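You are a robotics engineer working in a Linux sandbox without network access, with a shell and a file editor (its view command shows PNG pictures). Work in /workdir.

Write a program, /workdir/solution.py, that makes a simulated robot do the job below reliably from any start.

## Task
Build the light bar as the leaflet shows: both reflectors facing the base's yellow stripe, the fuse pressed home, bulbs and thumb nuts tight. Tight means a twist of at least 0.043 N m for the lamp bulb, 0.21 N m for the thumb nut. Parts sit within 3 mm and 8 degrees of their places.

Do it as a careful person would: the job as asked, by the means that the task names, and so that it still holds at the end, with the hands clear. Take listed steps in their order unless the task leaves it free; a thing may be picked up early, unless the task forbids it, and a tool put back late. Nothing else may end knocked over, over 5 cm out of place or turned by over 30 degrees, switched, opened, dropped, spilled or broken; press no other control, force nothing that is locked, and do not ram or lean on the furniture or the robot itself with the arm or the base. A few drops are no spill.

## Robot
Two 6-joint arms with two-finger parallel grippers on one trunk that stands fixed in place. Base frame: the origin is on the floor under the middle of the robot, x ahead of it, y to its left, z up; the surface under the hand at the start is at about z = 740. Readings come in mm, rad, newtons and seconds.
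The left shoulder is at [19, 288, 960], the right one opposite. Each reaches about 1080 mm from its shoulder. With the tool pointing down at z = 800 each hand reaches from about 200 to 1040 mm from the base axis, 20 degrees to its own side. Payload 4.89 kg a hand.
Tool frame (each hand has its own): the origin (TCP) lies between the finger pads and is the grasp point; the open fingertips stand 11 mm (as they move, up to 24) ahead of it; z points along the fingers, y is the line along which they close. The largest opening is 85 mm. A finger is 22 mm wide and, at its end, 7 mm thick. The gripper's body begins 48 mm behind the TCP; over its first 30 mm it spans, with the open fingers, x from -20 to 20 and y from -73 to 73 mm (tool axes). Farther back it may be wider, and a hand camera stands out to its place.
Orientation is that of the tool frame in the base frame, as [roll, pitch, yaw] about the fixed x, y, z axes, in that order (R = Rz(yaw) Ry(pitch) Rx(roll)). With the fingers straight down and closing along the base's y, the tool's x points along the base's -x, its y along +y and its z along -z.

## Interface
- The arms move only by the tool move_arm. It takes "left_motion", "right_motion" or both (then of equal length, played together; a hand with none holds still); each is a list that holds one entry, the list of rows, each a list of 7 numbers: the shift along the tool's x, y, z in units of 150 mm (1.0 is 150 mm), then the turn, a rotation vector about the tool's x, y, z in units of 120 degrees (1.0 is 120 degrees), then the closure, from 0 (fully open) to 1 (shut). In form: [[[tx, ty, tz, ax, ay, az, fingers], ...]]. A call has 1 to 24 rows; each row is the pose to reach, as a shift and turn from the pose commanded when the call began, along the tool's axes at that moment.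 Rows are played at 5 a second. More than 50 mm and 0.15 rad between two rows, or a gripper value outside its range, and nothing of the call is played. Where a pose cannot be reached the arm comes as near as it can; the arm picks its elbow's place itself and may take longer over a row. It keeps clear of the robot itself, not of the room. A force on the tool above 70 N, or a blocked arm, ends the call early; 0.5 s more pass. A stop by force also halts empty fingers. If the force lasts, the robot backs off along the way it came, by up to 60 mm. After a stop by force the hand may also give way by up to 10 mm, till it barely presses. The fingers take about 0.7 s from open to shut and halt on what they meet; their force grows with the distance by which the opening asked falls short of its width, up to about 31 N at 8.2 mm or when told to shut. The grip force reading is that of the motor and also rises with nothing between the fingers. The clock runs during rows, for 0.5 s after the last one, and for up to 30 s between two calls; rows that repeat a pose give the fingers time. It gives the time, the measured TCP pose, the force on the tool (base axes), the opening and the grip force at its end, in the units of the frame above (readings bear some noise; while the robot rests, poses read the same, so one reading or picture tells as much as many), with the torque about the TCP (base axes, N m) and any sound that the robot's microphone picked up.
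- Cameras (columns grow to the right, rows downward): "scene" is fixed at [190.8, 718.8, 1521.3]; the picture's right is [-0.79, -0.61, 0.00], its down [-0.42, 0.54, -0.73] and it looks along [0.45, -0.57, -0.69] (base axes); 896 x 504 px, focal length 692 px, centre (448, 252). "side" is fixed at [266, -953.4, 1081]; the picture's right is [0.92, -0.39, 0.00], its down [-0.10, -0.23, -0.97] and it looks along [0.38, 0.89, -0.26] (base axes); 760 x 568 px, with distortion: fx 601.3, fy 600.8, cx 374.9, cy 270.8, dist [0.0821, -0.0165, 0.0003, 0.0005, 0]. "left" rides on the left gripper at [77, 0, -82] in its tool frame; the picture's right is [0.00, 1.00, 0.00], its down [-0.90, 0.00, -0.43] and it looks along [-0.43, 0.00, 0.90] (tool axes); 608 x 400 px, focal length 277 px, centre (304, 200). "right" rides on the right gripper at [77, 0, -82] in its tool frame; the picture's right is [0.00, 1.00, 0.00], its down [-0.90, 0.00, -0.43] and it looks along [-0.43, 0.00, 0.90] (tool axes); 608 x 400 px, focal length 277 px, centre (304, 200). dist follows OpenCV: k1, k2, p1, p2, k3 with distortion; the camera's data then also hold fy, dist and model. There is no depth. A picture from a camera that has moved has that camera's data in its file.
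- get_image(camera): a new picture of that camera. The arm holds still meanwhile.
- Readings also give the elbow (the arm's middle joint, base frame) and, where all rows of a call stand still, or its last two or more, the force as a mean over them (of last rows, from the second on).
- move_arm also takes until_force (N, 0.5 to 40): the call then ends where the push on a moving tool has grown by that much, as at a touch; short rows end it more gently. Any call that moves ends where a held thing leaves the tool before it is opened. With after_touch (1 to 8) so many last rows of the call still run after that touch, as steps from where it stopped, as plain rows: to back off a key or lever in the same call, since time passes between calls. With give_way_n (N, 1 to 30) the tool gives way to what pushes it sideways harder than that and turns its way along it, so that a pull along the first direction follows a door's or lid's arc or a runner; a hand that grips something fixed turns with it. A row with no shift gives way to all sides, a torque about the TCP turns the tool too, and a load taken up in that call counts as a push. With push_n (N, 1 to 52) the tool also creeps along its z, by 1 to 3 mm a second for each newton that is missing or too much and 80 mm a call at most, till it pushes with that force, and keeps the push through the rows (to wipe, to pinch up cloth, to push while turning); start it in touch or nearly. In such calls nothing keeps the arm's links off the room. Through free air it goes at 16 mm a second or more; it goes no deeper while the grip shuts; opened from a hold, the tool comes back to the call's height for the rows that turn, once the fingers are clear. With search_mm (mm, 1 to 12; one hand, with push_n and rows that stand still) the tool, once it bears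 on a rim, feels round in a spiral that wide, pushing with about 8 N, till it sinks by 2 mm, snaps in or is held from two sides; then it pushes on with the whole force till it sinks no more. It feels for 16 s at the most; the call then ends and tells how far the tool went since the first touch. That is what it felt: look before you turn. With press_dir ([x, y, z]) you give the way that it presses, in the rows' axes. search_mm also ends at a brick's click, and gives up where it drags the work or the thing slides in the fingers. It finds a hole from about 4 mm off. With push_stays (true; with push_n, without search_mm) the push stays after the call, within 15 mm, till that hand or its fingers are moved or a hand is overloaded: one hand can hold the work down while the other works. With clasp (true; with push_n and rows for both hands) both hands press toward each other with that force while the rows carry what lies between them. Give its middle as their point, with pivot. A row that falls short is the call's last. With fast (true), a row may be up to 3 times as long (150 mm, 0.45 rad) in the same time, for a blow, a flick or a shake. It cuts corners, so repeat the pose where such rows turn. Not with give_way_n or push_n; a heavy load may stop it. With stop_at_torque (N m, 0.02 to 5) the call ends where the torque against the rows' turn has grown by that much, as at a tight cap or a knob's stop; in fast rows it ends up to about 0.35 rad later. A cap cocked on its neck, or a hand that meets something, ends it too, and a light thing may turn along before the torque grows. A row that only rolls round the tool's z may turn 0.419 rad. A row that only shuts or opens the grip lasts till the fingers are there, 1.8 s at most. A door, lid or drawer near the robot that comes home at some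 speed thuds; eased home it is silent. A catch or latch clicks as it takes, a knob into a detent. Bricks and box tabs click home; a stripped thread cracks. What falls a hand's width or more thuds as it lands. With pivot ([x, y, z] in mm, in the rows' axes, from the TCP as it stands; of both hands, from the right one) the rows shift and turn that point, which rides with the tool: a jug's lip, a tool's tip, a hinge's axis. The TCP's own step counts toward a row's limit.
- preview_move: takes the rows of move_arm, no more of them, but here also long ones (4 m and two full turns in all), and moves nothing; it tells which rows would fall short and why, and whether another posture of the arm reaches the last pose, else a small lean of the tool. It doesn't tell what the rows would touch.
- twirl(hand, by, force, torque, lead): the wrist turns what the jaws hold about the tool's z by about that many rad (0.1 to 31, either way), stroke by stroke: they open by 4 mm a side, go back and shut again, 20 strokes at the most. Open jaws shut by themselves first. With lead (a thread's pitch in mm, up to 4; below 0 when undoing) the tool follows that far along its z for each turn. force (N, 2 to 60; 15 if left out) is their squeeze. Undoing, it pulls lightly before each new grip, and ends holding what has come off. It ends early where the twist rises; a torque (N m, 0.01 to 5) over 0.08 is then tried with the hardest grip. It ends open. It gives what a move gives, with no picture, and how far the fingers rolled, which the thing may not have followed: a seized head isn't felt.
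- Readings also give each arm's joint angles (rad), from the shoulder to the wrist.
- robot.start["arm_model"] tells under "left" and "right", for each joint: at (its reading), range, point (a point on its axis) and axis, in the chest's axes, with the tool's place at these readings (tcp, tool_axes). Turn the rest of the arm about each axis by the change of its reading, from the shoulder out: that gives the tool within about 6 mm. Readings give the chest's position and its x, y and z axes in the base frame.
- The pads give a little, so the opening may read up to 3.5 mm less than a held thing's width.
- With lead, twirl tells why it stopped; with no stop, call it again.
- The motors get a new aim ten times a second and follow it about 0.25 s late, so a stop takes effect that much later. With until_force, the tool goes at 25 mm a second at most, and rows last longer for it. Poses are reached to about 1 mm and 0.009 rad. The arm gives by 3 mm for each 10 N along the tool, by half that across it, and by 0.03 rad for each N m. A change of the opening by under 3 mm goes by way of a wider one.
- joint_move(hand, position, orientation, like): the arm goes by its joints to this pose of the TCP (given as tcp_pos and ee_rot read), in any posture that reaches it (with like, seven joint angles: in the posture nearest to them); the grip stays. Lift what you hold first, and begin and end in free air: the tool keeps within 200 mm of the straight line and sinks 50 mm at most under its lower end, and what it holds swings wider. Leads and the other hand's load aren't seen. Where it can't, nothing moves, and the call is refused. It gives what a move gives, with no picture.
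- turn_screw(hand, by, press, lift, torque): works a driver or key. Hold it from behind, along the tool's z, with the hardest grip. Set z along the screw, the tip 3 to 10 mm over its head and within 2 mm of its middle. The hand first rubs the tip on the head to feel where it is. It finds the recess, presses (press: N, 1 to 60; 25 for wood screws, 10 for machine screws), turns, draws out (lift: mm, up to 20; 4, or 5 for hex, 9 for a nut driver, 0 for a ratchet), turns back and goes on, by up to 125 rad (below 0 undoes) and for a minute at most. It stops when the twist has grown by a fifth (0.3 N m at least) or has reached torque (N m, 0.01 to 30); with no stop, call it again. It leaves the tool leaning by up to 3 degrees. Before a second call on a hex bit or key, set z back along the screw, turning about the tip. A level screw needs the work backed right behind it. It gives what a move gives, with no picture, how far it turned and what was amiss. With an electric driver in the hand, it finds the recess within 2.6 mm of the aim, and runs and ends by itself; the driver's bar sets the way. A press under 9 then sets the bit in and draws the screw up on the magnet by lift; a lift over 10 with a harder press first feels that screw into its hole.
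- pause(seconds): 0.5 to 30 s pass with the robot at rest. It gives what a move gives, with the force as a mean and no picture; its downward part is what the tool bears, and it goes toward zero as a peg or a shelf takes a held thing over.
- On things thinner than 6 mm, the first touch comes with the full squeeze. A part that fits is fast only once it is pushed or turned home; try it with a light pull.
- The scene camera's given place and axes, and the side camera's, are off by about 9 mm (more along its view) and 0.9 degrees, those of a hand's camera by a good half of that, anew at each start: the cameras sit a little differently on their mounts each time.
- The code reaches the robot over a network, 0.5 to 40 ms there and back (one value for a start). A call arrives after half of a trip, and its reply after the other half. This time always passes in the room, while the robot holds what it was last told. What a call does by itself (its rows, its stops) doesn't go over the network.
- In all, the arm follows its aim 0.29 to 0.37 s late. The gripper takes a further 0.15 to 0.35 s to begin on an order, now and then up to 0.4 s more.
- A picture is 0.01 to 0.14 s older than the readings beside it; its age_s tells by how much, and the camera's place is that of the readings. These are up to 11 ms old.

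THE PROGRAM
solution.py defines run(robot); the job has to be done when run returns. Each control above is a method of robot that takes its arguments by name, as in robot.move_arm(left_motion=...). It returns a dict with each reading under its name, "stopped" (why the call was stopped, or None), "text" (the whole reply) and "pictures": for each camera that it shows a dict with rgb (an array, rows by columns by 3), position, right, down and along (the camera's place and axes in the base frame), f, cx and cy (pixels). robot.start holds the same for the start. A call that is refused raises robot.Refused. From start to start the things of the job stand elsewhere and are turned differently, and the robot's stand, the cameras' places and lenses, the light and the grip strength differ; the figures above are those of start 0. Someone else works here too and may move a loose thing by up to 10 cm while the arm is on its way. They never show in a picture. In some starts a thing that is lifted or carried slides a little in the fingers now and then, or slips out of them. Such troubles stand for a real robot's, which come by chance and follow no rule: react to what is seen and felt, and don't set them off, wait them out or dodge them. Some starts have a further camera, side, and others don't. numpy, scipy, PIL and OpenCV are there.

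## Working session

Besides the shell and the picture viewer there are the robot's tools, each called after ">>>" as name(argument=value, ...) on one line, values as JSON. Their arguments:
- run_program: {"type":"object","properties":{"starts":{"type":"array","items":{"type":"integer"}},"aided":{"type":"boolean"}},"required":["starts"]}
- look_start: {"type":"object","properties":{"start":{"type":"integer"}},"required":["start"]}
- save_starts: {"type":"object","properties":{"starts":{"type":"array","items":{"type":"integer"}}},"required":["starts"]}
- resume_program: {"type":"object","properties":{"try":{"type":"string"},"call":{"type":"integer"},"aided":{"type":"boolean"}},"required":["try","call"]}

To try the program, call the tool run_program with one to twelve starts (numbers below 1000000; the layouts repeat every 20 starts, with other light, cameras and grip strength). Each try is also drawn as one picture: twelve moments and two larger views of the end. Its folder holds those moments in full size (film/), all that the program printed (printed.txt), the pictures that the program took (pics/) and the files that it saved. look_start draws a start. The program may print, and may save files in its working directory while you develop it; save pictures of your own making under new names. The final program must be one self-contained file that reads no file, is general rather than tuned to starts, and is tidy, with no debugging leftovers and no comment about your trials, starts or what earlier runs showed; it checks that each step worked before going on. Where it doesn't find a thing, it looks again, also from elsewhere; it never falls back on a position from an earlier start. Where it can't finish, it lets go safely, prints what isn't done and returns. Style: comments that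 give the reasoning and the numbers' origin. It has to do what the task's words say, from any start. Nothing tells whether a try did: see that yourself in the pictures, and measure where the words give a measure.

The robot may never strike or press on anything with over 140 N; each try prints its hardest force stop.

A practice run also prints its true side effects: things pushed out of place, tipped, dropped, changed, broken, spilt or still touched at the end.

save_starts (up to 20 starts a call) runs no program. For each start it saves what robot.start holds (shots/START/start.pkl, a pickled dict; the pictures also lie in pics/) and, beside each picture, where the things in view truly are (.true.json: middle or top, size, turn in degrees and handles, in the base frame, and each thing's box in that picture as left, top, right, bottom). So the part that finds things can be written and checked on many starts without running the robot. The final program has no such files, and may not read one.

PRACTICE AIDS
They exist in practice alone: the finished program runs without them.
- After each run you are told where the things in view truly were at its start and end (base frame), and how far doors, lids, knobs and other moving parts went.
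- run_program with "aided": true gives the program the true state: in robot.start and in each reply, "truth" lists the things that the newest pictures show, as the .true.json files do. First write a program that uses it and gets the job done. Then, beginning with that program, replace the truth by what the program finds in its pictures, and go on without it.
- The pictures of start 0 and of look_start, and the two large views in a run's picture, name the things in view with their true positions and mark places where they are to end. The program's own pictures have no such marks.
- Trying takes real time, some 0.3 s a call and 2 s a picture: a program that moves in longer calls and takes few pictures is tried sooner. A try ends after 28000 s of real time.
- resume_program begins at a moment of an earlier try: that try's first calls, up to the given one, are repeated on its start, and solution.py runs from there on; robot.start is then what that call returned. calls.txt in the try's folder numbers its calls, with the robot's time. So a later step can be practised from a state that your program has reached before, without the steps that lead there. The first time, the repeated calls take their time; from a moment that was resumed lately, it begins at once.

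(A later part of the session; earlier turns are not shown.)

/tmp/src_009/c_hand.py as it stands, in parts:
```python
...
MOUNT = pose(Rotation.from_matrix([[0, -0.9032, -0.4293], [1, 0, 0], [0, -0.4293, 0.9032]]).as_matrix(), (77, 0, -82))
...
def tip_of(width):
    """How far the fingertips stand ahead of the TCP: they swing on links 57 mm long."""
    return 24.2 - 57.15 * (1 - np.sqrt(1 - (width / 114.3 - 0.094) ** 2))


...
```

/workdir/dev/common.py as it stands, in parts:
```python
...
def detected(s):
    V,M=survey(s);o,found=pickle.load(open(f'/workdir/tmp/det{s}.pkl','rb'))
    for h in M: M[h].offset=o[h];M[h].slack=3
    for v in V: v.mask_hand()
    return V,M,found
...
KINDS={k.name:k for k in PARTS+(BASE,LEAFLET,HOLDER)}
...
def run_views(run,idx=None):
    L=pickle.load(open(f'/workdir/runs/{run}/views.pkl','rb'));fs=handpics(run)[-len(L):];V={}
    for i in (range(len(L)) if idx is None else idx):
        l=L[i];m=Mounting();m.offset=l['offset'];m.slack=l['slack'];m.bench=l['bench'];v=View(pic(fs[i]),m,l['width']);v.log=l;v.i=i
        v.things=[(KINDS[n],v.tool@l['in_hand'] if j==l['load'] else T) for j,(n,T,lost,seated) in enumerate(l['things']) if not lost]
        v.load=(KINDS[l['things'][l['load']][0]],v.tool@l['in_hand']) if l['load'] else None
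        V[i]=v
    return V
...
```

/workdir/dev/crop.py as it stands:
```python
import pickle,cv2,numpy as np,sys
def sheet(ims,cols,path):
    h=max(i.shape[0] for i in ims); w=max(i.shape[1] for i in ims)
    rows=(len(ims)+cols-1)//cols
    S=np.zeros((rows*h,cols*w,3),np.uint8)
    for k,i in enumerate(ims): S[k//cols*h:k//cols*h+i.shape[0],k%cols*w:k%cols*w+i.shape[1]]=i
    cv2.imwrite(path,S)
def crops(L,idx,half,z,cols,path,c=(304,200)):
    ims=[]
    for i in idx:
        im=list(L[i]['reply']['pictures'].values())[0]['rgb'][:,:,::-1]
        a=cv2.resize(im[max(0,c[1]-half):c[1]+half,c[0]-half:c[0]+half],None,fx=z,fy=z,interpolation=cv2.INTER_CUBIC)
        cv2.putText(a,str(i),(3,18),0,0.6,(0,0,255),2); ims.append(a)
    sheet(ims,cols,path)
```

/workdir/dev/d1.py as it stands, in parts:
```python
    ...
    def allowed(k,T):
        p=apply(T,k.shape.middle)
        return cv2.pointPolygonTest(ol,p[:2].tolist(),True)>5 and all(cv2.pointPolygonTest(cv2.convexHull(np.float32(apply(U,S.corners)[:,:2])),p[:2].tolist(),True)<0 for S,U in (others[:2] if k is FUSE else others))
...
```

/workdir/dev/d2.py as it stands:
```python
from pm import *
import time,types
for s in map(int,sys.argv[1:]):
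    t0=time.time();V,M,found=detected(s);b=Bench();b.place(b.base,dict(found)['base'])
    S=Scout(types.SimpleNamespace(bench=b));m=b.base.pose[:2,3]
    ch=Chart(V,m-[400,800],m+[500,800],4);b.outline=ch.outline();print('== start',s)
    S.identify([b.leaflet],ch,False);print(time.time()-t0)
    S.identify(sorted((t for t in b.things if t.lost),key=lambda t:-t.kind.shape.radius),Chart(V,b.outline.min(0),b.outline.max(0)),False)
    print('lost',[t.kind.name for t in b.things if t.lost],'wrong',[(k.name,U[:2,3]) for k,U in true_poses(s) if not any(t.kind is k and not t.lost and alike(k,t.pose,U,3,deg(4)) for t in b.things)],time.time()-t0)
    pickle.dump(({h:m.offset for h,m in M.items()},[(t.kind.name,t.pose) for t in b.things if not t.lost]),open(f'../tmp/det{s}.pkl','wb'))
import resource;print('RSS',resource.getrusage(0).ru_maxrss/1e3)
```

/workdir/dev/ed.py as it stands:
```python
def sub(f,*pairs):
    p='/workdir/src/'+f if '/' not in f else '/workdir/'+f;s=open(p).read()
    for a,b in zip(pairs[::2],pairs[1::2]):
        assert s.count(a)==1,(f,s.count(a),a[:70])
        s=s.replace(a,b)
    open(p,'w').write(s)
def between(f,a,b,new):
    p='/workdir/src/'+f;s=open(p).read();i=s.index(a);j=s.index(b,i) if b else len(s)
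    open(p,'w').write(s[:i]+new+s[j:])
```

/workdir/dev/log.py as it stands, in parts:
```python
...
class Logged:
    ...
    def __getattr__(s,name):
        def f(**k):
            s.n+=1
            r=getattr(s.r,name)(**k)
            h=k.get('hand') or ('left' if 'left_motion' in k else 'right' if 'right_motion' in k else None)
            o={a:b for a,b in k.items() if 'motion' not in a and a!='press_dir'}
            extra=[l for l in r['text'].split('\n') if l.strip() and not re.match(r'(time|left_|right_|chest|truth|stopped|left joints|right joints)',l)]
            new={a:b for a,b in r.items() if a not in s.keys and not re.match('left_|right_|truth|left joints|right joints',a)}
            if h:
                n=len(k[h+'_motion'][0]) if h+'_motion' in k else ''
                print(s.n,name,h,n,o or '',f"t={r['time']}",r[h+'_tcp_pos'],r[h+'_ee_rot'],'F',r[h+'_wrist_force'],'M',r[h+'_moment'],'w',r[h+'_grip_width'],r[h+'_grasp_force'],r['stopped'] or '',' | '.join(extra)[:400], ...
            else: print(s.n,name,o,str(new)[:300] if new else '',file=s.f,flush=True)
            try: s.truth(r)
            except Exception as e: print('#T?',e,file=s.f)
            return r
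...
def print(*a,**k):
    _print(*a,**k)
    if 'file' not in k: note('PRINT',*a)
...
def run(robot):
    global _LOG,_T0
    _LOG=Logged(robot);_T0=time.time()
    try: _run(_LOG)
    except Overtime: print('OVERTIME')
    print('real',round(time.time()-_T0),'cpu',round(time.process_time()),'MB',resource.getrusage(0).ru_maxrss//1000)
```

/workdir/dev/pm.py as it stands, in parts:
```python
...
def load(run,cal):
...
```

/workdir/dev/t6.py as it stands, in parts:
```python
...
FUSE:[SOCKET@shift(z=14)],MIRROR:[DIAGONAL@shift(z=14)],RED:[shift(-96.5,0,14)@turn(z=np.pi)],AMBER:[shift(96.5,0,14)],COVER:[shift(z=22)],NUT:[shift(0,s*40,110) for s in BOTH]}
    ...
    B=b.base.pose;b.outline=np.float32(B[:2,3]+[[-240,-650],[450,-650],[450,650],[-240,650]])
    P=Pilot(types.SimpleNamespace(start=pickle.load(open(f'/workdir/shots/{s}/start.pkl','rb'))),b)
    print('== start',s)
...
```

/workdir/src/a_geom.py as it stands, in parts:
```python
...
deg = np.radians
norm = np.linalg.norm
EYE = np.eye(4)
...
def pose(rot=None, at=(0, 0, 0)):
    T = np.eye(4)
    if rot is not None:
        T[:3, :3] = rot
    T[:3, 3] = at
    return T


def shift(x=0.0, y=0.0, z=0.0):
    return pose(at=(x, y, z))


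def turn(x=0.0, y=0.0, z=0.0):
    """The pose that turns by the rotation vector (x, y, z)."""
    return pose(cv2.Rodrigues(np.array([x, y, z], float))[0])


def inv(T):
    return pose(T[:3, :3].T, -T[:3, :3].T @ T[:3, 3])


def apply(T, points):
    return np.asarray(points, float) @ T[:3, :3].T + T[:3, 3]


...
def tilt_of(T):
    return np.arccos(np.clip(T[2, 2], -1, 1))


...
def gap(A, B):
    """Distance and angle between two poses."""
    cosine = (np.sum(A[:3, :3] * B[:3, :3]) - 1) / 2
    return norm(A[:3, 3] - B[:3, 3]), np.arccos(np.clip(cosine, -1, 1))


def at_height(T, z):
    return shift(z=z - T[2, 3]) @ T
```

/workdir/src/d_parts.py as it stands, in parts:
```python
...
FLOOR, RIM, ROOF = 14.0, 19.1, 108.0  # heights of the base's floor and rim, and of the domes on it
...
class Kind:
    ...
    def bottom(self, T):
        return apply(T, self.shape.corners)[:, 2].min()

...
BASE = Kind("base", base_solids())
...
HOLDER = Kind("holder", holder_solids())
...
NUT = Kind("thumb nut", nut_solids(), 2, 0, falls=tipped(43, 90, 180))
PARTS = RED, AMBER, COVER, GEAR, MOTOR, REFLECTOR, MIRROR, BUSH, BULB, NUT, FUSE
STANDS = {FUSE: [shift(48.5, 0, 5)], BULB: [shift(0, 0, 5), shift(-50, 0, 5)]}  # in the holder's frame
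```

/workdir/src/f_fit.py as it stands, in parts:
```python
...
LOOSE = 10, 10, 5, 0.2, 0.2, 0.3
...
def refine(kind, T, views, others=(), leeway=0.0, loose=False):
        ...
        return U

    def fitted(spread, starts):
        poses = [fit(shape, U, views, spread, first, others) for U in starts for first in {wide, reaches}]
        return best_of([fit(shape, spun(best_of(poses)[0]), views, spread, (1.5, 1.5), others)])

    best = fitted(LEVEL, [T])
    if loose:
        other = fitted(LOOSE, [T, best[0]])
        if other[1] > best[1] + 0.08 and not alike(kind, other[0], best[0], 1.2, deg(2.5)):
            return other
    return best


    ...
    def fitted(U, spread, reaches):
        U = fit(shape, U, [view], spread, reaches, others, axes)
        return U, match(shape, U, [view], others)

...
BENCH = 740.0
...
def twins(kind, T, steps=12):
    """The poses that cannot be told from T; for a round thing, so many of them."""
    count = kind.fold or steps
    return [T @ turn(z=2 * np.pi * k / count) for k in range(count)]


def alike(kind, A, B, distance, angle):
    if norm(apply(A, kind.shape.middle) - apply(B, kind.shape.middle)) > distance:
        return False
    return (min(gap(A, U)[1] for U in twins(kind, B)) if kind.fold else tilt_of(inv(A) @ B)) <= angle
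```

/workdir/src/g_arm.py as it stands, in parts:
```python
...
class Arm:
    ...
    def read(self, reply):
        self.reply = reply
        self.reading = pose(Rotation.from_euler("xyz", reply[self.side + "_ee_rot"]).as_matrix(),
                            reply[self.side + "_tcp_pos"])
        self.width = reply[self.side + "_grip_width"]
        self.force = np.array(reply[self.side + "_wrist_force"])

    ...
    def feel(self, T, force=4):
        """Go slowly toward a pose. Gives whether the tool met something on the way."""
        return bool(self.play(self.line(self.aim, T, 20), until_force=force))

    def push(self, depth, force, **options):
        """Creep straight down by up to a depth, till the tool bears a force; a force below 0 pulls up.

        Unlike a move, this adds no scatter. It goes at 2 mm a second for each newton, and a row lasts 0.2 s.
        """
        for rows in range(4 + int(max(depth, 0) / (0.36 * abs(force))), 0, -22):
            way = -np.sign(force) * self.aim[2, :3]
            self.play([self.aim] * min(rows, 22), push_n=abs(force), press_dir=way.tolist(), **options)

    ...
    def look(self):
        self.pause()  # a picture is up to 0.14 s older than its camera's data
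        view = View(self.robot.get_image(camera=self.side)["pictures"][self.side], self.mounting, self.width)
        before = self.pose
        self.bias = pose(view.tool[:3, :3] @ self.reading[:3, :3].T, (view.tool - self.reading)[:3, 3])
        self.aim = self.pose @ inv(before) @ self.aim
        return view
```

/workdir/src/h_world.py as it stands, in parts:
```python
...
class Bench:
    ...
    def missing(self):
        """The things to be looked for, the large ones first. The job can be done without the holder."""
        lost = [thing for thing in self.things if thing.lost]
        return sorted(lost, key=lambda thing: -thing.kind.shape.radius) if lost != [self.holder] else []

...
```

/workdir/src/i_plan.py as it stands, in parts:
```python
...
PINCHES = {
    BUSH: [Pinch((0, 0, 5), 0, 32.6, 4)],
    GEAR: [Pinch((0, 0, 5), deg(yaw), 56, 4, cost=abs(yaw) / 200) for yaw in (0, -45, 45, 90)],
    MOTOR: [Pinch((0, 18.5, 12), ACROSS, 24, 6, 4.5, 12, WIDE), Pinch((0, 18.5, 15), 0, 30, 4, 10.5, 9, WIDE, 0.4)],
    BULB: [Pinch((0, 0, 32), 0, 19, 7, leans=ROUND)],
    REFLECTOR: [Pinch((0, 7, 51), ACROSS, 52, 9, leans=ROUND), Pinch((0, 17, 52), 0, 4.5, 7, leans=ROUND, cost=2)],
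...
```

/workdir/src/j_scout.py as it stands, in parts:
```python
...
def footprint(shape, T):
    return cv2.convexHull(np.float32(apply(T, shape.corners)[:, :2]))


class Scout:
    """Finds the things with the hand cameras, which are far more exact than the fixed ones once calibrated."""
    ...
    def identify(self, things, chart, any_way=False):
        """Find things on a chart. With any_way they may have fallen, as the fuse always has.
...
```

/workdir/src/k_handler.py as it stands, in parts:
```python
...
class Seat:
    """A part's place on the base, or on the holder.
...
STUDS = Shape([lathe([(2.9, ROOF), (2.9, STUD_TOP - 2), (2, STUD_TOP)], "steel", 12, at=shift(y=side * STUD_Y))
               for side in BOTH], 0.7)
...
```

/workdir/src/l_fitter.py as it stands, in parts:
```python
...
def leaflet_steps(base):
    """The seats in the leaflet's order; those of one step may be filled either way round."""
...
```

```bash
cd /workdir/dev && sed -i 's/,ch,False)/,ch)/; s/max(0)),False)/max(0)))/; s/S=Scout(types.SimpleNamespace(bench=b))/S=Scout(types.SimpleNamespace(bench=b));S.close_ups=lambda *a:[]/' d2.py && (python d2.py 17 0 1 4 | grep 'RSS\|fuse\|lost' & python d2.py 18 8 11 15 | grep 'RSS\|fuse\|lost'; wait); python t6.py 17 18
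cat > mock.py <<'E'
# kinematic stand-in for the robot, with perfect vision: tests the logic only.  mock.py START SEED CHANCE
from common import *
import types,time
s,seed,chance=int(sys.argv[1]),int(sys.argv[2]),float(sys.argv[3]);R=np.random.default_rng(seed)
QUIET='v' not in sys.argv
def note(*a):
    if a[0] is not None and (not QUIET or a[0] in('move',)): print('   ',*a)
def checkpoint(*a):pass
extra_look=finger_press=peek=checkpoint
o,found=pickle.load(open(f'/workdir/tmp/det{s}.pkl','rb'))
W=[types.SimpleNamespace(kind=KINDS[n],pose=T,fast=False) for n,T in found];B=next(w for w in W if w.kind is BASE);HO=next(w for w in W if w.kind is HOLDER)
SEATS=[x for st in leaflet_steps(B) for x in st]+[Seat(HO,k,p,[10]) for k in STANDS for p in STANDS[k]]
def seat_of(w): return next((x for x in SEATS if x.kind is w.kind and alike(w.kind,at_height(w.pose,x.pose[2,3]),x.pose,1.6,.08)),None)
def support(w):
    x=seat_of(w)
    if x: return w.pose[2,3]-x.pose[2,3]-(0 if w.fast else x.proud)
    p=apply(inv(B.pose),apply(w.pose,w.kind.shape.middle))
    return w.kind.bottom(w.pose)-BENCH-FLOOR*(abs(p[0])<177 and abs(p[1])<71)
def free_spot(w,r,base_ok=False):
    for _ in range(300):
        p=apply(w.pose,w.kind.shape.middle)[:2]+R.uniform(-r,r,2);r+=.3
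        if 420<p[0]<900 and abs(p[1])<560 and all(cv2.pointPolygonTest(footprint(v.kind.shape,v.pose),p.tolist(),True)<-w.kind.shape.radius or (v is B and base_ok and cv2.pointPolygonTest(footprint(v.kind.shape,v.pose),p.tolist(),True)>w.kind.shape.radius+4) for v in W if v is not w): return p
    return p
class Robot:
    class Refused(Exception):pass
    def __init__(r):
        r.start=pickle.load(open(f'/workdir/shots/{s}/start.pkl','rb'));r.t=0;r.n=0
        r.T={h:pose(Rotation.from_euler('xyz',r.start[h+'_ee_rot']).as_matrix(),r.start[h+'_tcp_pos']) for h in('left','right')};r.off={h:np.zeros(3) for h in r.T};r.w={h:85. for h in r.T};r.load={h:None for h in r.T}
    def real(r,h): return shift(*r.off[h])@r.T[h]
    def reply(r,stopped=None,text=''):
        r.n+=1;d=dict(stopped=stopped,text=text,time=r.t)
        for h in r.T:
            T=r.real(h);d.update({h+'_tcp_pos':T[:3,3].tolist(),h+'_ee_rot':Rotation.from_matrix(T[:3,:3]).as_euler('xyz').tolist(),h+'_grip_width':r.w[h],h+'_wrist_force':[0,0,0],h+'_moment':[0,0,0]})
        return d
    def pause(r,seconds): r.t+=seconds;return r.reply()
    def get_image(r,camera):
        C=r.real(camera)@MOUNT;d=r.reply()
        if R.random()<chance/8 and r.n>100:
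            L=[w for w in W if w.kind in PARTS and abs(w.kind.bottom(w.pose)-BENCH)<1 and not any(l and l[0] is w for l in r.load.values())]
            if L: w=min(L,key=lambda w:gap(w.pose,C)[0]);p=free_spot(w,70);w.pose=shift(*p-apply(w.pose,w.kind.shape.middle)[:2])@w.pose;print('  * moved',w.kind.name)
        d['pictures']={camera:dict(rgb=np.full((400,608,3),(140,168,143),np.uint8),position=C[:3,3],right=C[:3,0],down=C[:3,1],along=C[:3,2],f=277,cx=304,cy=200)};return d
    def carry(r,h):
        if r.load[h]: r.load[h][0].pose=r.real(h)@r.load[h][1]
    def drop(r,h,slip=False):
        w=r.load[h][0];r.load[h]=None;d=support(w)
        if d>12:
            p=free_spot(w,15,True);rest=w.kind.rests[R.integers(len(w.kind.rests))];w.pose=shift(*p,BENCH)@turn(z=R.uniform(0,7))@rest;print('  * fell',w.kind.name,round(d),'tilt',round(np.degrees(tilt_of(rest))),'' if slip else 'RELEASED IN AIR');d=support(w)
        w.pose=shift(z=-d)@w.pose
    def move_arm(r,**k):
        h='left' if 'left_motion' in k else 'right';rows=k[h+'_motion'][0];T0=r.T[h];prev=EYE;assert 1<=len(rows)<=24
        for row in rows:
            S=shift(*np.array(row[:3])*150)@turn(*np.array(row[3:6])*deg(120));d,a=gap(prev,S);prev=S
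            assert d<=50 and a<=.15 and all(type(v) is float for v in row),(d,a,row)
        if gap(prev,EYE)[0]>.3: r.off[h]=R.normal(0,.45,3)
        r.t+=.5
        for row in rows:
            T=T0@shift(*np.array(row[:3])*150)@turn(*np.array(row[3:6])*deg(120));step=gap(T,r.T[h])[0];r.t+=max(.2,step/25*('until_force' in k))
            if 'push_n' in k:
                way=r.T[h][:3,:3]@k['press_dir'];d=.4*k['push_n'];w=r.load[h] and r.load[h][0]
                if w and w.kind is FUSE and k['push_n']>=20 and seat_of(w): w.fast=True
                if w: d=min(d,support(w)) if way[2]<0 else d*(not w.fast)
                T=shift(*way*d)@r.T[h]
            r.T[h]=T;r.carry(h)
            if r.load[h] and support(r.load[h][0])<-1.5 and step>2: r.T[h]=shift(z=-support(r.load[h][0]))@T;r.carry(h);return r.reply('force')
            if r.load[h] and step>10 and R.random()<chance/25 and support(r.load[h][0])>12: r.drop(h,True);r.w[h]=85*(1-row[6]);return r.reply('left the tool')
        want=85*(1-rows[-1][6])
        if r.load[h]:
            if want>r.w[h]: r.drop(h);r.w[h]=want
        else:
            if want<r.w[h]-1:
                c=[(norm(apply(inv(r.real(h))@T,p.point)-[0,0,tip_of(p.width)-4])+60*(1-abs((inv(r.real(h))@T@turn(z=p.yaw))[1,1])),w,p,T) for w in W if w.kind in PINCHES for p in PINCHES[w.kind] for T in twins(w.kind,w.pose,24) if want<p.width<r.w[h]]
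                d,w,p,T=min(c,key=lambda x:x[0],default=(99,0,0,0))
                if d<13: G=inv(r.real(h))@w.pose;G[1,3]-=apply(inv(r.real(h))@T,p.point)[1];r.load[h]=w,G;want=p.width
            r.w[h]=want
        return r.reply()
    def twirl(r,hand,by,force,lead,torque=None):
        w=r.load[hand][0];x=seat_of(w);assert x and support(w)<1;w.fast=True;r.drop(hand);r.w[hand]+=9;r.T[hand]=shift(z=-x.proud)@r.T[hand];r.t+=100
        return r.reply('the twist at the wrist rose to the torque asked for',f'fingers rolled: {x.proud/lead*6.28:.3f}\nstrokes: 7')
def nearest(kind,T,d,a):
    c=[w for w in W if w.kind is kind and alike(kind,w.pose,T,d,a)]
    return (min(twins(kind,c[0].pose,360),key=lambda U:gap(U,T)[1]),.65) if c else (T,.1)
def refine(kind,T,views,others=(),leeway=0.,loose=False): return nearest(kind,T,leeway+2.5,.3) if views else (T,0.)
def refine_held(kind,T,view,others,point,*a): return *nearest(kind,T,8,.3),False
def fit(shape,T,*a,**k): return T
def edge_match(*a): return .6
def calibrate(v,b): return b
def best_views(shape,T,views,*a): return views
Scout.spot_base=lambda *a:B.pose
class Chart:
    def __init__(c,views,low,high,cell=2): c.views,c.low,c.high=views,low,high
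    def outline(c): return np.float32(B.pose[:2,3]+[[-380,-750],[450,-750],[450,750],[-380,750]])
    def guesses(c,kind,rests,count,allowed,ground=0):
        return [w.pose for w in W if w.kind is kind and np.all(w.pose[:2,3]>c.low) and np.all(w.pose[:2,3]<c.high) and abs(kind.bottom(w.pose)-BENCH-ground)<7 and (kind is FUSE or any(abs(tilt_of(kind.rests[k])-tilt_of(w.pose))<.2 for k in rests)) and allowed(kind,w.pose)]
r=Robot();t0=time.time();run(r)
print('calls',r.n,'sim',round(r.t),'cpu',round(time.time()-t0),'unseated',[w.kind.name for w in W if w.kind in PARTS and not(seat_of(w) and seat_of(w).host is B and abs(support(w))<1)])
E
python mock.py 0 0 0 & python mock.py 17 0 0 >/tmp/o2 2>&1; wait; cat /tmp/o2
```

```text
    finds fuse [([668.0, -125.0, 752.0], 106, 0.55), ([669.0, -125.0, 756.0], 115, 0.53), ([677.0, -91.0, 741.0], 65, 0.31), ([678.0, -88.0, 745.0], 90, 0.29), ([669.0, -124.0, 741.0], 65, 0.25)]
lost [] wrong [] 39.29232740402222
    finds fuse [([687.0, 13.0, 745.0], 88, 0.68), ([687.0, 13.0, 746.0], 93, 0.67), ([687.0, 13.0, 745.0], 90, 0.64), ([671.0, 46.0, 737.0], 61, 0.35), ([669.0, 48.0, 745.0], 90, 0.35)]
lost [] wrong [] 35.29716396331787
    finds fuse [([577.0, -52.0, 744.0], 86, 0.65), ([577.0, -52.0, 745.0], 90, 0.62), ([577.0, -51.0, 747.0], 96, 0.55), ([550.0, -24.0, 745.0], 90, 0.4), ([550.0, -24.0, 747.0], 99, 0.38)]
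lost [] wrong [] 39.35353446006775
    finds fuse [([746.0, 239.0, 745.0], 92, 0.6), ([746.0, 239.0, 745.0], 90, 0.59), ([769.0, 270.0, 744.0], 90, 0.32), ([769.0, 270.0, 745.0], 93, 0.31), ([748.0, 239.0, 756.0], 115, 0.31)]
lost [] wrong [] 39.1836302280426
RSS 255.868
    finds fuse [([470.0, 135.0, 745.0], 1, 0.48), ([460.0, 146.0, 759.0], 89, 0.28), ([485.0, 115.0, 754.0], 90, 0.17), ([458.0, 150.0, 744.0], 90, 0.11), ([463.0, 162.0, 754.0], 90, 0.11)]
lost [] wrong [] 38.42008972167969
    finds fuse [([608.0, 85.0, 745.0], 91, 0.74), ([608.0, 86.0, 745.0], 90, 0.74), ([608.0, 85.0, 747.0], 97, 0.66), ([570.0, 87.0, 745.0], 90, 0.39), ([570.0, 86.0, 749.0], 102, 0.33)]
lost [] wrong [] 39.06447243690491
    finds fuse [([536.0, -122.0, 744.0], 90, 0.68), ([566.0, -147.0, 744.0], 90, 0.38), ([535.0, -125.0, 738.0], 72, 0.35), ([564.0, -148.0, 741.0], 80, 0.33), ([538.0, -122.0, 753.0], 114, 0.32)]
lost [] wrong [] 42.500126123428345
    finds fuse [([809.0, -309.0, 745.0], 92, 0.6), ([809.0, -309.0, 744.0], 90, 0.6), ([794.0, -344.0, 744.0], 90, 0.32), ([794.0, -341.0, 741.0], 65, 0.29), ([810.0, -311.0, 756.0], 115, 0.25)]
lost [] wrong [] 38.21906495094299
RSS 289.884
== start 17
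  motor      right c=2.89 w=24 tilt 30/30 roll 2.0/-0.3 [ 451. -392.]  0.2s
  motor      left  c=1.65 w=24 tilt 30/30 roll 1.6/0.2 [685. 483.]  0.1s
  fuse       left  c=1.28 w=9 tilt 1/0 roll -0.6/-1.2 [470. 135.]  0.3s
== start 18
  bush       right c=1.92 w=32.6 tilt 12/12 roll -1.3/-0.4 [ 676. -138.]  0.4s
  motor      right c=2.20 w=30 tilt 10/10 roll -0.9/1.3 [ 815. -457.]  0.1s
  motor      left  c=1.90 w=24 tilt 30/30 roll -0.7/0.4 [576. 219.]  0.1s
  reflector  left  c=0.74 w=52 tilt 0/0 roll 0.2/-2.8 [701. 249.]  0.1s
  fuse       right c=0.78 w=29 tilt 6/10 roll 1.0/-1.1 [ 668. -125.] -> [ 625. -125.  744.] 0.7s
  fuse       right c=2.37 w=29 tilt 40/50 roll -0.7/-0.3 [ 625. -125.]  0.1s
  mirror     right c=0.75 w=26 tilt 10/10 roll -0.2/0.1 [ 933. -101.] -> [620. 180. 740.] 0.3s
  mirror     left  c=0.42 w=26 tilt 0/0 roll -0.6/-0.3 [620. 180.]  0.1s
  amber dome right c=1.15 w=12 tilt 20/20 roll 0.0/-1.8 [1008. -439.]  0.1s
    calibrated left [0. 0. 0.] [0. 0. 0.] 0.0
Stopping: the left camera could not be calibrated.
    calibrated left [0. 0. 0.] [0. 0. 0.] 0.0
Stopping: the left camera could not be calibrated.
Traceback (most recent call last):
  File "/workdir/dev/mock.py", line 94, in <module>
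    r=Robot();t0=time.time();run(r)
                             ~~~^^^
  File "/workdir/dev/../src/l_fitter.py", line 150, in run
    fitter.finish()
    ~~~~~~~~~~~~~^^
  File "/workdir/dev/../src/l_fitter.py", line 136, in finish
    note(checkpoint(self))
         ^^^^^^^^^^
NameError: name 'checkpoint' is not defined. Did you mean: 'breakpoint'?Traceback (most recent call last):
  File "/workdir/dev/mock.py", line 94, in <module>
    r=Robot();t0=time.time();run(r)
                             ~~~^^^
  File "/workdir/dev/../src/l_fitter.py", line 150, in run
    fitter.finish()
    ~~~~~~~~~~~~~^^
  File "/workdir/dev/../src/l_fitter.py", line 136, in finish
    note(checkpoint(self))
         ^^^^^^^^^^
NameError: name 'checkpoint' is not defined. Did you mean: 'breakpoint'?
```

```bash
cd /workdir/dev && python - <<'E'
from ed import *
sub('dev/mock.py','from common import *',"exec(open('/workdir/dev/common.py').read())")
sub('f_fit.py','''        other = fitted(LOOSE, [T, best[0]])
        if other[1] > best[1] + 0.08 and not alike(kind, other[0], best[0], 1.2, deg(2.5)):
            return other
''','''        U, merit = fitted(LOOSE, [T, best[0]])
        if merit - 0.07 > best[1]:
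            return U, merit - 0.07
''')
E
python mock.py 0 0 0 & python mock.py 18 1 0.5 >/tmp/o2 2>&1; wait; cat /tmp/o2
```

```text
    move right 0.01 32.6 0.0 0.0 [ 717.08 -160.22  754.14]
    move right 0.07 32.6 0.0 0.0 [722.02  49.72 753.91]
    move right 0.11 56 0.0 0.0 [ 717.08 -160.21  764.14]
    move left 0.31 56 0.0 0.0 [722.02  49.73 763.91]
    move left 1.92 24 30.0 30.0 [745.23  15.67 759.44]
    move right 1.74 24 30.0 30.0 [ 741.86 -127.29  759.59]
    move left 0.2 19 0.0 0.0 [ 717.08 -160.19  777.14]
    move left 0.0 19 0.0 0.0 [722.03  49.75 776.91]
    move left 0.09 52 0.0 0.0 [722.03  49.74 773.91]
    move right 0.01 52 0.0 0.0 [ 717.08 -160.2   774.14]
    move left 2.62 29 41.0 50.0 [678.74  -4.27 753.98]
    move left 0.39 26 0.0 0.0 [719.55 -55.25 754.02]
    move left 0.09 12 0.0 0.0 [721.82  41.22 753.92]
    move right 0.11 12 0.0 0.0 [ 717.28 -151.72  754.13]
    move right 0.05 12 0.0 0.0 [719.55 -55.24 762.52]
    move right 0.0 27.5 0.0 0.0 [759.56 -56.09 851.01]
    move right 0.0 27.5 0.0 0.0 [679.59 -54.2  851.03]
The light bar is built.
calls 517 sim 1089 cpu 27 unseated []
    move right 0.0 32.6 0.0 0.0 [ 784.19 -185.51  753.99]
    move right 1.92 32.6 12.0 12.0 [784.45  24.49 753.98]
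  * moved thumb nut
    move right 0.07 56 0.0 0.0 [ 784.2  -185.51  763.99]
  * moved cover
    move left 0.08 56 0.0 0.0 [784.46  24.49 763.98]
    move left 1.9 24 30.0 30.0 [808.41  -9.04 759.47]
    move right 2.2 30 10.0 10.0 [ 808.24 -152.04  759.47]
  * fell motor 26 tilt 0 
Trying again: the motor has slipped out of the fingers.
    move right 0.01 24 0.0 0.0 [515. -90. 740.]
    move right 2.21 30 10.0 10.0 [ 808.24 -152.04  759.47]
    move right 0.18 19 0.0 0.0 [ 784.21 -185.51  776.99]
    move left 0.01 19 0.0 0.0 [784.46  24.49 776.98]
    move left 0.74 52 0.0 0.0 [784.46  24.49 773.98]
  * moved reflector
Trying again: the reflector is not where it was.
    move right 0.21 52 0.0 0.0 [ 784.2  -185.51  773.99]
  * fell reflector 115 tilt 0 
Trying again: the reflector has slipped out of the fingers.
  * moved thumb nut
  * moved thumb nut
  * moved red dome
  * moved cover
Stopping: the reflector is nowhere to be seen.
Not fitted: reflector, fuse, mirror, red dome, amber dome, cover, thumb nut, thumb nut.
calls 542 sim 940 cpu 31 unseated ['red dome', 'amber dome', 'cover', 'reflector', 'mirror', 'thumb nut', 'thumb nut', 'fuse']
```

```bash
cd /workdir/dev && cat > h1.py <<'E'
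from common import *
import time
run=sys.argv[1];L=pickle.load(open(f'/workdir/runs/{run}/views.pkl','rb'))
idx=[i for i,l in enumerate(L) if l['load'] and not L[i-1]['load']]
for i,v in run_views(run,idx).items():
    k,T=v.load;O=[(kk.shape,U) for kk,U in v.things if not np.allclose(U,T)];t0=time.time()
    r=refine_held(k,T,v,O,PINCHES[k][0].point)
    r=refine_held(k,shift(z=4)@T,v,O,PINCHES[k][0].point);print(i,r[1:],round(time.time()-t0,1))
    if k is NUT:
        B=v.things[0][1];O=[(kk.shape,U) for kk,U in v.things[1:]];U=fit(STUDS,B,[v],(0.3, 0.3, 1e-3, 1e-5, 1e-5, 0.002), others=O);print((U-B)[:3,3],edge_match(STUDS,U,[v],O))
E
python h1.py 009_start0
cat > h2.py <<'E'
from common import *
import types,time
V=run_views('009_start0',range(104,112))
for i,v in V.items(): print(i,v.log['call'],v.tool[:3,3])
b=Bench()
for t,(n,T,lost,seated) in zip(b.things,V[108].log['things']): t.pose,t.lost,t.seated=T,lost,seated
b.outline=pickle.load(open('/workdir/runs/009_start0/ck536.pkl','rb'))['outline']
S=Scout(types.SimpleNamespace(bench=b));S.close_ups=lambda *a:[];p=b.missing()[0].pose[:2,3];t0=time.time()
S.identify(b.missing(),Chart([V[i] for i in(106,107,108)],p-220,p+220),True);print(time.time()-t0)
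E
python h2.py
```

```text
    held bush [-0.12  0.07 -0.  ] 0.55
    held bush [ 0.23 -0.01  0.  ] 0.09
    slid? [-0.73  0.05 -3.12] [ 0.   -0.44  0.  ] 0.56
30 (np.float64(0.5565279533866663), True) 0.4
    held bush [-0.16  0.11 -0.  ] 0.56
    held bush [-0.24 -0.   -0.  ] 0.11
    slid? [ 0.69  0.15 -5.05] [ 0.   -1.49  0.03] 0.57
35 (np.float64(0.5660557683909963), True) 0.4
    held gear [ 0.02  0.12 -0.  ] 0.62
    held gear [-0.36  0.09  0.  ] 0.23
    slid? [-0.27  0.11 -3.72] [-0.    0.9  -0.23] 0.62
40 (np.float64(0.6209456874886413), True) 0.5
    held gear [ 0.05 -0.   -0.  ] 0.61
    held gear [-0.54  0.01  0.  ] 0.21
    slid? [ 0.4  -0.02 -4.41] [ 0.   -0.27  0.23] 0.62
45 (np.float64(0.6172300748121989), True) 0.5
    held motor [-0.16  0.02 -0.  ] 0.66
    held motor [-0.02 -0.01 -0.  ] 0.41
50 (np.float64(0.4092527423759429), False) 0.0
    held motor [ 0.12 -0.26 -0.  ] 0.46
    held motor [ 0.57 -0.14 -0.  ] 0.23
    slid? [ 0.38 -0.08 -6.57] [-0.01 -3.68  0.47] 0.57
55 (np.float64(0.5727135117665613), True) 0.4
    held bulb [-0.17 -0.04 -0.  ] 0.42
    held bulb [-0.48 -0.01  0.  ] 0.17
    slid? [-0.27 -0.04 -4.81] [ 0.   -2.41  0.02] 0.55
60 (np.float64(0.5472931936230042), True) 0.2
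    held bulb [ 0.35 -0.04  0.  ] 0.46
    held bulb [-0.31 -0.03  0.  ] 0.2
    slid? [-0.72 -0.06 -2.81] [-0.   -1.77  0.01] 0.47
65 (np.float64(0.47345906481093997), True) 0.3
    held reflector [ 0.11  0.24 -0.  ] 0.51
    held reflector [-1.03 -0.06  0.  ] 0.4
    slid? [-0.12  0.26 -4.5 ] [ 0.   -0.67 -0.12] 0.54
70 (np.float64(0.5378380164069059), True) 0.5
    held reflector [ 0.06  0.07 -0.  ] 0.47
    held reflector [-0.56 -0.01  0.  ] 0.31
    slid? [ 0.52  0.08 -4.66] [0.   0.13 0.28] 0.47
76 (np.float64(0.470910720258693), True) 0.5
    held fuse [ 0.34 -0.   -0.  ] 0.58
    held fuse [ 1.09  0.   -0.  ] 0.43
    slid? [ 1.73  0.01 -1.83] [ 0.03 -5.06  0.26] 0.64
82 (np.float64(0.6359783481883269), True) 0.2
    held mirror [ 0.34  0.03 -0.  ] 0.61
    held mirror [ 0.14  0.03 -0.  ] 0.33
    slid? [ 1.1   0.01 -5.07] [ 0.    0.5  -0.38] 0.62
88 (np.float64(0.620399588336936), True) 0.3
    held red dome [0.3  0.03 0.  ] 0.59
    held red dome [ 0.17 -0.1  -0.  ] 0.23
    slid? [ 0.34  0.03 -3.85] [-0.    0.12  0.25] 0.59
94 (np.float64(0.5938024123927426), True) 0.4
    held amber dome [ 0.05  0.07 -0.  ] 0.61
    held amber dome [ 0.09 -0.01  0.  ] 0.38
    slid? [ 0.13  0.13 -4.58] [-0.    0.17  0.14] 0.69
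100 (np.float64(0.685638485238265), True) 0.5
    held thumb nut [-0.16  0.02 -0.  ] 0.43
    held thumb nut [-0.9  -0.01 -0.  ] 0.13
    slid? [-0.06  0.02 -4.19] [ 0.    0.96 -0.02] 0.45
158 (np.float64(0.44804056528899044), True) 0.2
[-0.51  0.31  0.  ] 0.35170337887088005
    held thumb nut [ 0.01  0.01 -0.  ] 0.41
    held thumb nut [-0.66  0.    0.  ] 0.11
    slid? [-0.13  0.01 -4.07] [ 0.    2.79 -0.02] 0.42
163 (np.float64(0.42468925703232174), True) 0.2
[0.09 0.12 0.  ] 0.41697746935459135
104 539 [689.19 -54.73 906.67]
105 542 [ 581.94 -319.75  905.24]
106 547 [ 555.52 -319.17  964.09]
107 550 [ 576.87 -294.31  962.96]
108 554 [ 576.91 -345.45  963.17]
109 558 [ 590.94   35.12 1018.74]
110 561 [ 589.57  275.23 1019.8 ]
111 564 [ 708.12  374.87 1019.23]
    finds cover [([521.0, -244.0, 768.0], 90, 0.7), ([544.0, -231.0, 768.0], 90, 0.32), ([534.0, -267.0, 768.0], 90, 0.31), ([513.0, -272.0, 768.0], 90, 0.26), ([584.0, -282.0, 768.0], 90, 0.2)]
14.551384687423706
```

```bash
cd /workdir/dev && python build.py x1.py && wc -l ../solution.py && ls -la . src 2>/dev/null | head -80; cat x1.py; cat build.py; cat log.py
```

```text
1928 lines
1928 ../solution.py
.:
total 184
drwxr-xr-x 2 agent agent 4096 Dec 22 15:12 .
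drwxr-xr-x 9 agent agent 4096 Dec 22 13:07 ..
-rw-r--r-- 1 agent agent 3740 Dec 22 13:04 ba.py
-rw-r--r-- 1 agent agent 1864 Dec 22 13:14 ba2.py
-rw-r--r-- 1 agent agent  712 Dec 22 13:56 build.py
-rw-r--r-- 1 agent agent 1265 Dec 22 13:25 c1.py
-rw-r--r-- 1 agent agent 2587 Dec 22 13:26 c2.py
-rw-r--r-- 1 agent agent  951 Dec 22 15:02 c3.py
-rw-r--r-- 1 agent agent 5709 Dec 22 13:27 cal.pkl
-rw-r--r-- 1 agent agent 2900 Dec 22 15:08 common.py
-rw-r--r-- 1 agent agent  684 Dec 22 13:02 crop.py
-rw-r--r-- 1 agent agent 2678 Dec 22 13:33 d1.py
-rw-r--r-- 1 agent agent  934 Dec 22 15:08 d2.py
-rw-r--r-- 1 agent agent  624 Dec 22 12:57 e1.py
-rw-r--r-- 1 agent agent 2407 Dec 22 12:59 e2.py
-rw-r--r-- 1 agent agent 2095 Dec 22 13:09 e3.py
-rw-r--r-- 1 agent agent 1639 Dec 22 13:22 e4.py
-rw-r--r-- 1 agent agent 3647 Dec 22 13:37 e5.py
-rw-r--r-- 1 agent agent  389 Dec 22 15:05 ed.py
-rw-r--r-- 1 agent agent  645 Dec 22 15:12 h1.py
-rw-r--r-- 1 agent agent  537 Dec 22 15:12 h2.py
-rw-r--r-- 1 agent agent 1065 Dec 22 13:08 k1.py
-rw-r--r-- 1 agent agent 3996 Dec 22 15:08 log.py
-rw-r--r-- 1 agent agent  583 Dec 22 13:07 m1.py
-rw-r--r-- 1 agent agent  979 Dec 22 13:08 m2.py
-rw-r--r-- 1 agent agent 1946 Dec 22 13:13 m3.py
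-rw-r--r-- 1 agent agent 1069 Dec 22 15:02 m4.py
-rw-r--r-- 1 agent agent 6987 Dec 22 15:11 mock.py
-rw-r--r-- 1 agent agent  827 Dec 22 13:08 p_base.pkl
-rw-r--r-- 1 agent agent 8918 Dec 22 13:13 pm.py
-rw-r--r-- 1 agent agent  490 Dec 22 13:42 sh.py
-rw-r--r-- 1 agent agent  805 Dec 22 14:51 sv.py
-rw-r--r-- 1 agent agent  431 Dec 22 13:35 t1.py
-rw-r--r-- 1 agent agent  609 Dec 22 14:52 t2.py
-rw-r--r-- 1 agent agent 1171 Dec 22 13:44 t3.py
-rw-r--r-- 1 agent agent  914 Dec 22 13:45 t4.py
-rw-r--r-- 1 agent agent  816 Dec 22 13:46 t5.py
-rw-r--r-- 1 agent agent 1716 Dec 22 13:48 t6.py
-rw-r--r-- 1 agent agent 1102 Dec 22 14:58 t7.py
-rw-r--r-- 1 agent agent  699 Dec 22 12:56 tri.py
-rw-r--r-- 1 agent agent 1420 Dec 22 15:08 x1.py
-rw-r--r-- 1 agent agent 3017 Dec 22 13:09 xlib.py
# experiments of batch 10
def peek(arm): arm.look()
def extra_look(H,arm,seat):
    if seat.kind is NUT:
        home=arm.aim;T=home@shift(-60)
        if arm.reaches(T):
            arm.move(T);v=arm.look();arm.move(home)
def finger_press(F,arm,fuse,seat):
    if fuse.kind is not FUSE: return
    arm.look()
    top=apply(seat.pose,[0,0,29+tip_of(0)])
    P=Planner(F.pilot,fuse);pinch=Pinch((0,0,0),0,0,0,0,0)
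    tool=min((tool_pose(top,yaw_of(seat.pose)+yaw) for yaw in (0,np.pi,np.pi/2,-np.pi/2)),key=lambda T:strain(arm,T)+P.squeeze(arm,pinch,T,EYE))
    if strain(arm,tool)+P.squeeze(arm,pinch,tool,EYE)==np.inf: return
    arm.fingers(0);F.pilot.travel(arm,tool);arm.feel(shift(z=12)@tool)
    for force in (4,15,35,4):
        arm.push(13 if force==4 else 5,force);note("finger press",force,(arm.pose-tool)[:3,3],arm.force)
    F.scout.picture(arm,shift(z=45)@arm.aim)
_fill=Fitter.fill;_missing=Bench.missing;_GONE=[]
Bench.missing=lambda b:[t for t in _missing(b) if t not in _GONE]
def _go_on(F,seat):
    try: _fill(F,seat)
    except Exception as e:
        print('GIVEN UP',repr(e),'' if isinstance(e,Trouble) or type(e) is LookupError else traceback.format_exc());_GONE.extend(t for t in F.bench.things if t.lost and t is not F.bench.base)
        for a in F.pilot.arms:
            if a.load: a.load.lost=True;_GONE.append(a.load);a.load=None;a.fingers(a.width+12)
Fitter.fill=_go_on;Fitter.ATTEMPTS=5
# build.py            -> dev build with logging
# build.py RUN CALL   -> dev build that resumes from a checkpoint
# build.py final      -> the finished program
import glob,sys,re
s=''.join(open(f).read() for f in sorted(glob.glob('/workdir/src/[a-z]_*.py')))
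a=[x for x in sys.argv[1:] if not x.endswith('.py')]
if a==['final']: s=re.sub(r'^ *note\(.*\n','',s,flags=re.M)
else:
    s+='\n\nRESUME='+repr(f'/workdir/runs/{a[0]}/ck{a[1]}.pkl' if a else None)+'\n'+open('/workdir/dev/log.py').read()
    for f in sys.argv[1:]:
        if f.endswith('.py'): s+='\n\n'+open('/workdir/dev/'+f).read()
open('/workdir/solution.py','w').write(s.rstrip()+'\n');compile(s,'solution.py','exec');print(s.count('\n'),'lines')
import pickle,time,re,traceback,resource,os
np.set_printoptions(suppress=True,precision=2,linewidth=170);cv2.setNumThreads(1)
class Logged:
    def __init__(s,r): s.r=r;s.start=r.start;s.Refused=r.Refused;s.n=0;s.f=open('log.txt','w');s.seen=set();s.keys=set(r.start);s.truth(r.start)
    def truth(s,r):
        t=r.get('truth') or []
        if isinstance(t,dict): t=t.get('things') or [x for v in t.values() for x in (v.get('things',[]) if isinstance(v,dict) else v)]
        for x in t:
            try: k=(x['name'],tuple(x['centre']),x.get('yaw'),x.get('tilt'),tuple(x.get('foot_top_z',())))
            except Exception: k=(str(x)[:200],)
            if k not in s.seen: s.seen.add(k);print('#T',*k,file=s.f,flush=True)
    def __getattr__(s,name):
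        def f(**k):
            s.n+=1
            r=getattr(s.r,name)(**k)
            h=k.get('hand') or ('left' if 'left_motion' in k else 'right' if 'right_motion' in k else None)
            o={a:b for a,b in k.items() if 'motion' not in a and a!='press_dir'}
            extra=[l for l in r['text'].split('\n') if l.strip() and not re.match(r'(time|left_|right_|chest|truth|stopped|left joints|right joints)',l)]
            new={a:b for a,b in r.items() if a not in s.keys and not re.match('left_|right_|truth|left joints|right joints',a)}
            if h:
                n=len(k[h+'_motion'][0]) if h+'_motion' in k else ''
                print(s.n,name,h,n,o or '',f"t={r['time']}",r[h+'_tcp_pos'],r[h+'_ee_rot'],'F',r[h+'_wrist_force'],'M',r[h+'_moment'],'w',r[h+'_grip_width'],r[h+'_grasp_force'],r['stopped'] or '',' | '.join(extra)[:400],str(new)[:300] if new else '',file=s.f,flush=True)
            else: print(s.n,name,o,str(new)[:300] if new else '',file=s.f,flush=True)
            try: s.truth(r)
            except Exception as e: print('#T?',e,file=s.f)
            return r
        return f
_LOG=None;_VIEWS=[]
def note(*a):
    if len(a)!=1 or a[0] is not None: print('##',*a,file=_LOG.f,flush=True)
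def checkpoint(F):
    b=F.bench
    pickle.dump(dict(things=[{k:v for k,v in vars(t).items() if k!='kind'} for t in b.things],outline=b.outline,seats=[b.things.index(s.thing) if s.thing else None for st in F.steps for s in st],arms=[dict(m=vars(a.mounting),bias=a.bias,closure=a.closure,parked=a in F.pilot.parked) for a in F.pilot.arms]),open(f'ck{_LOG.n}.pkl','wb'))
    note('checkpoint',_LOG.n)
_look=Arm.look
def _logged_look(a):
    v=_look(a);b=_F.bench
    _VIEWS.append(dict(side=a.side,width=a.width,offset=a.mounting.offset,slack=a.mounting.slack,bench=a.mounting.bench,call=_LOG.n,load=b.things.index(a.load) if a.load else None,in_hand=a.in_hand,things=[(t.kind.name,t.pose,t.lost,t.seated) for t in b.things]))
    note('view',len(_VIEWS)-1);pickle.dump(_VIEWS,open('views.pkl','wb'));return v
Arm.look=_logged_look
_run=run;_init=Fitter.__init__
def _logged_init(F,robot):
    global _F
    _init(F,robot);_F=F
    if RESUME:
        d=pickle.load(open(RESUME,'rb'));robot.n=int(re.findall(r'ck(\d+)',RESUME)[0]);F.bench.outline=d['outline'];F.scout.survey=lambda:None
        for t,x in zip(F.bench.things,d['things']): vars(t).update(x)
        for s,x in zip([s for st in F.steps for s in st],d['seats']): s.thing=x and F.bench.things[x]
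        for a,x in zip(F.pilot.arms,d['arms']):
            vars(a.mounting).update(x['m']);a.bias=x['bias'];a.closure=x['closure'];a.aim=a.pose
            if x['parked']: F.pilot.parked.add(a)
Fitter.__init__=_logged_init
_print=print
def print(*a,**k):
    _print(*a,**k)
    if 'file' not in k: note('PRINT',*a)
class Overtime(BaseException): pass
_search=Scout.search
def _timed_search(S,*a):
    if time.time()-_T0>LIMIT: raise Overtime
    return _search(S,*a)
Scout.search=_timed_search;LIMIT=5400
def run(robot):
    global _LOG,_T0
    _LOG=Logged(robot);_T0=time.time()
    try: _run(_LOG)
    except Overtime: print('OVERTIME')
    print('real',round(time.time()-_T0),'cpu',round(time.process_time()),'MB',resource.getrusage(0).ru_maxrss//1000)
```

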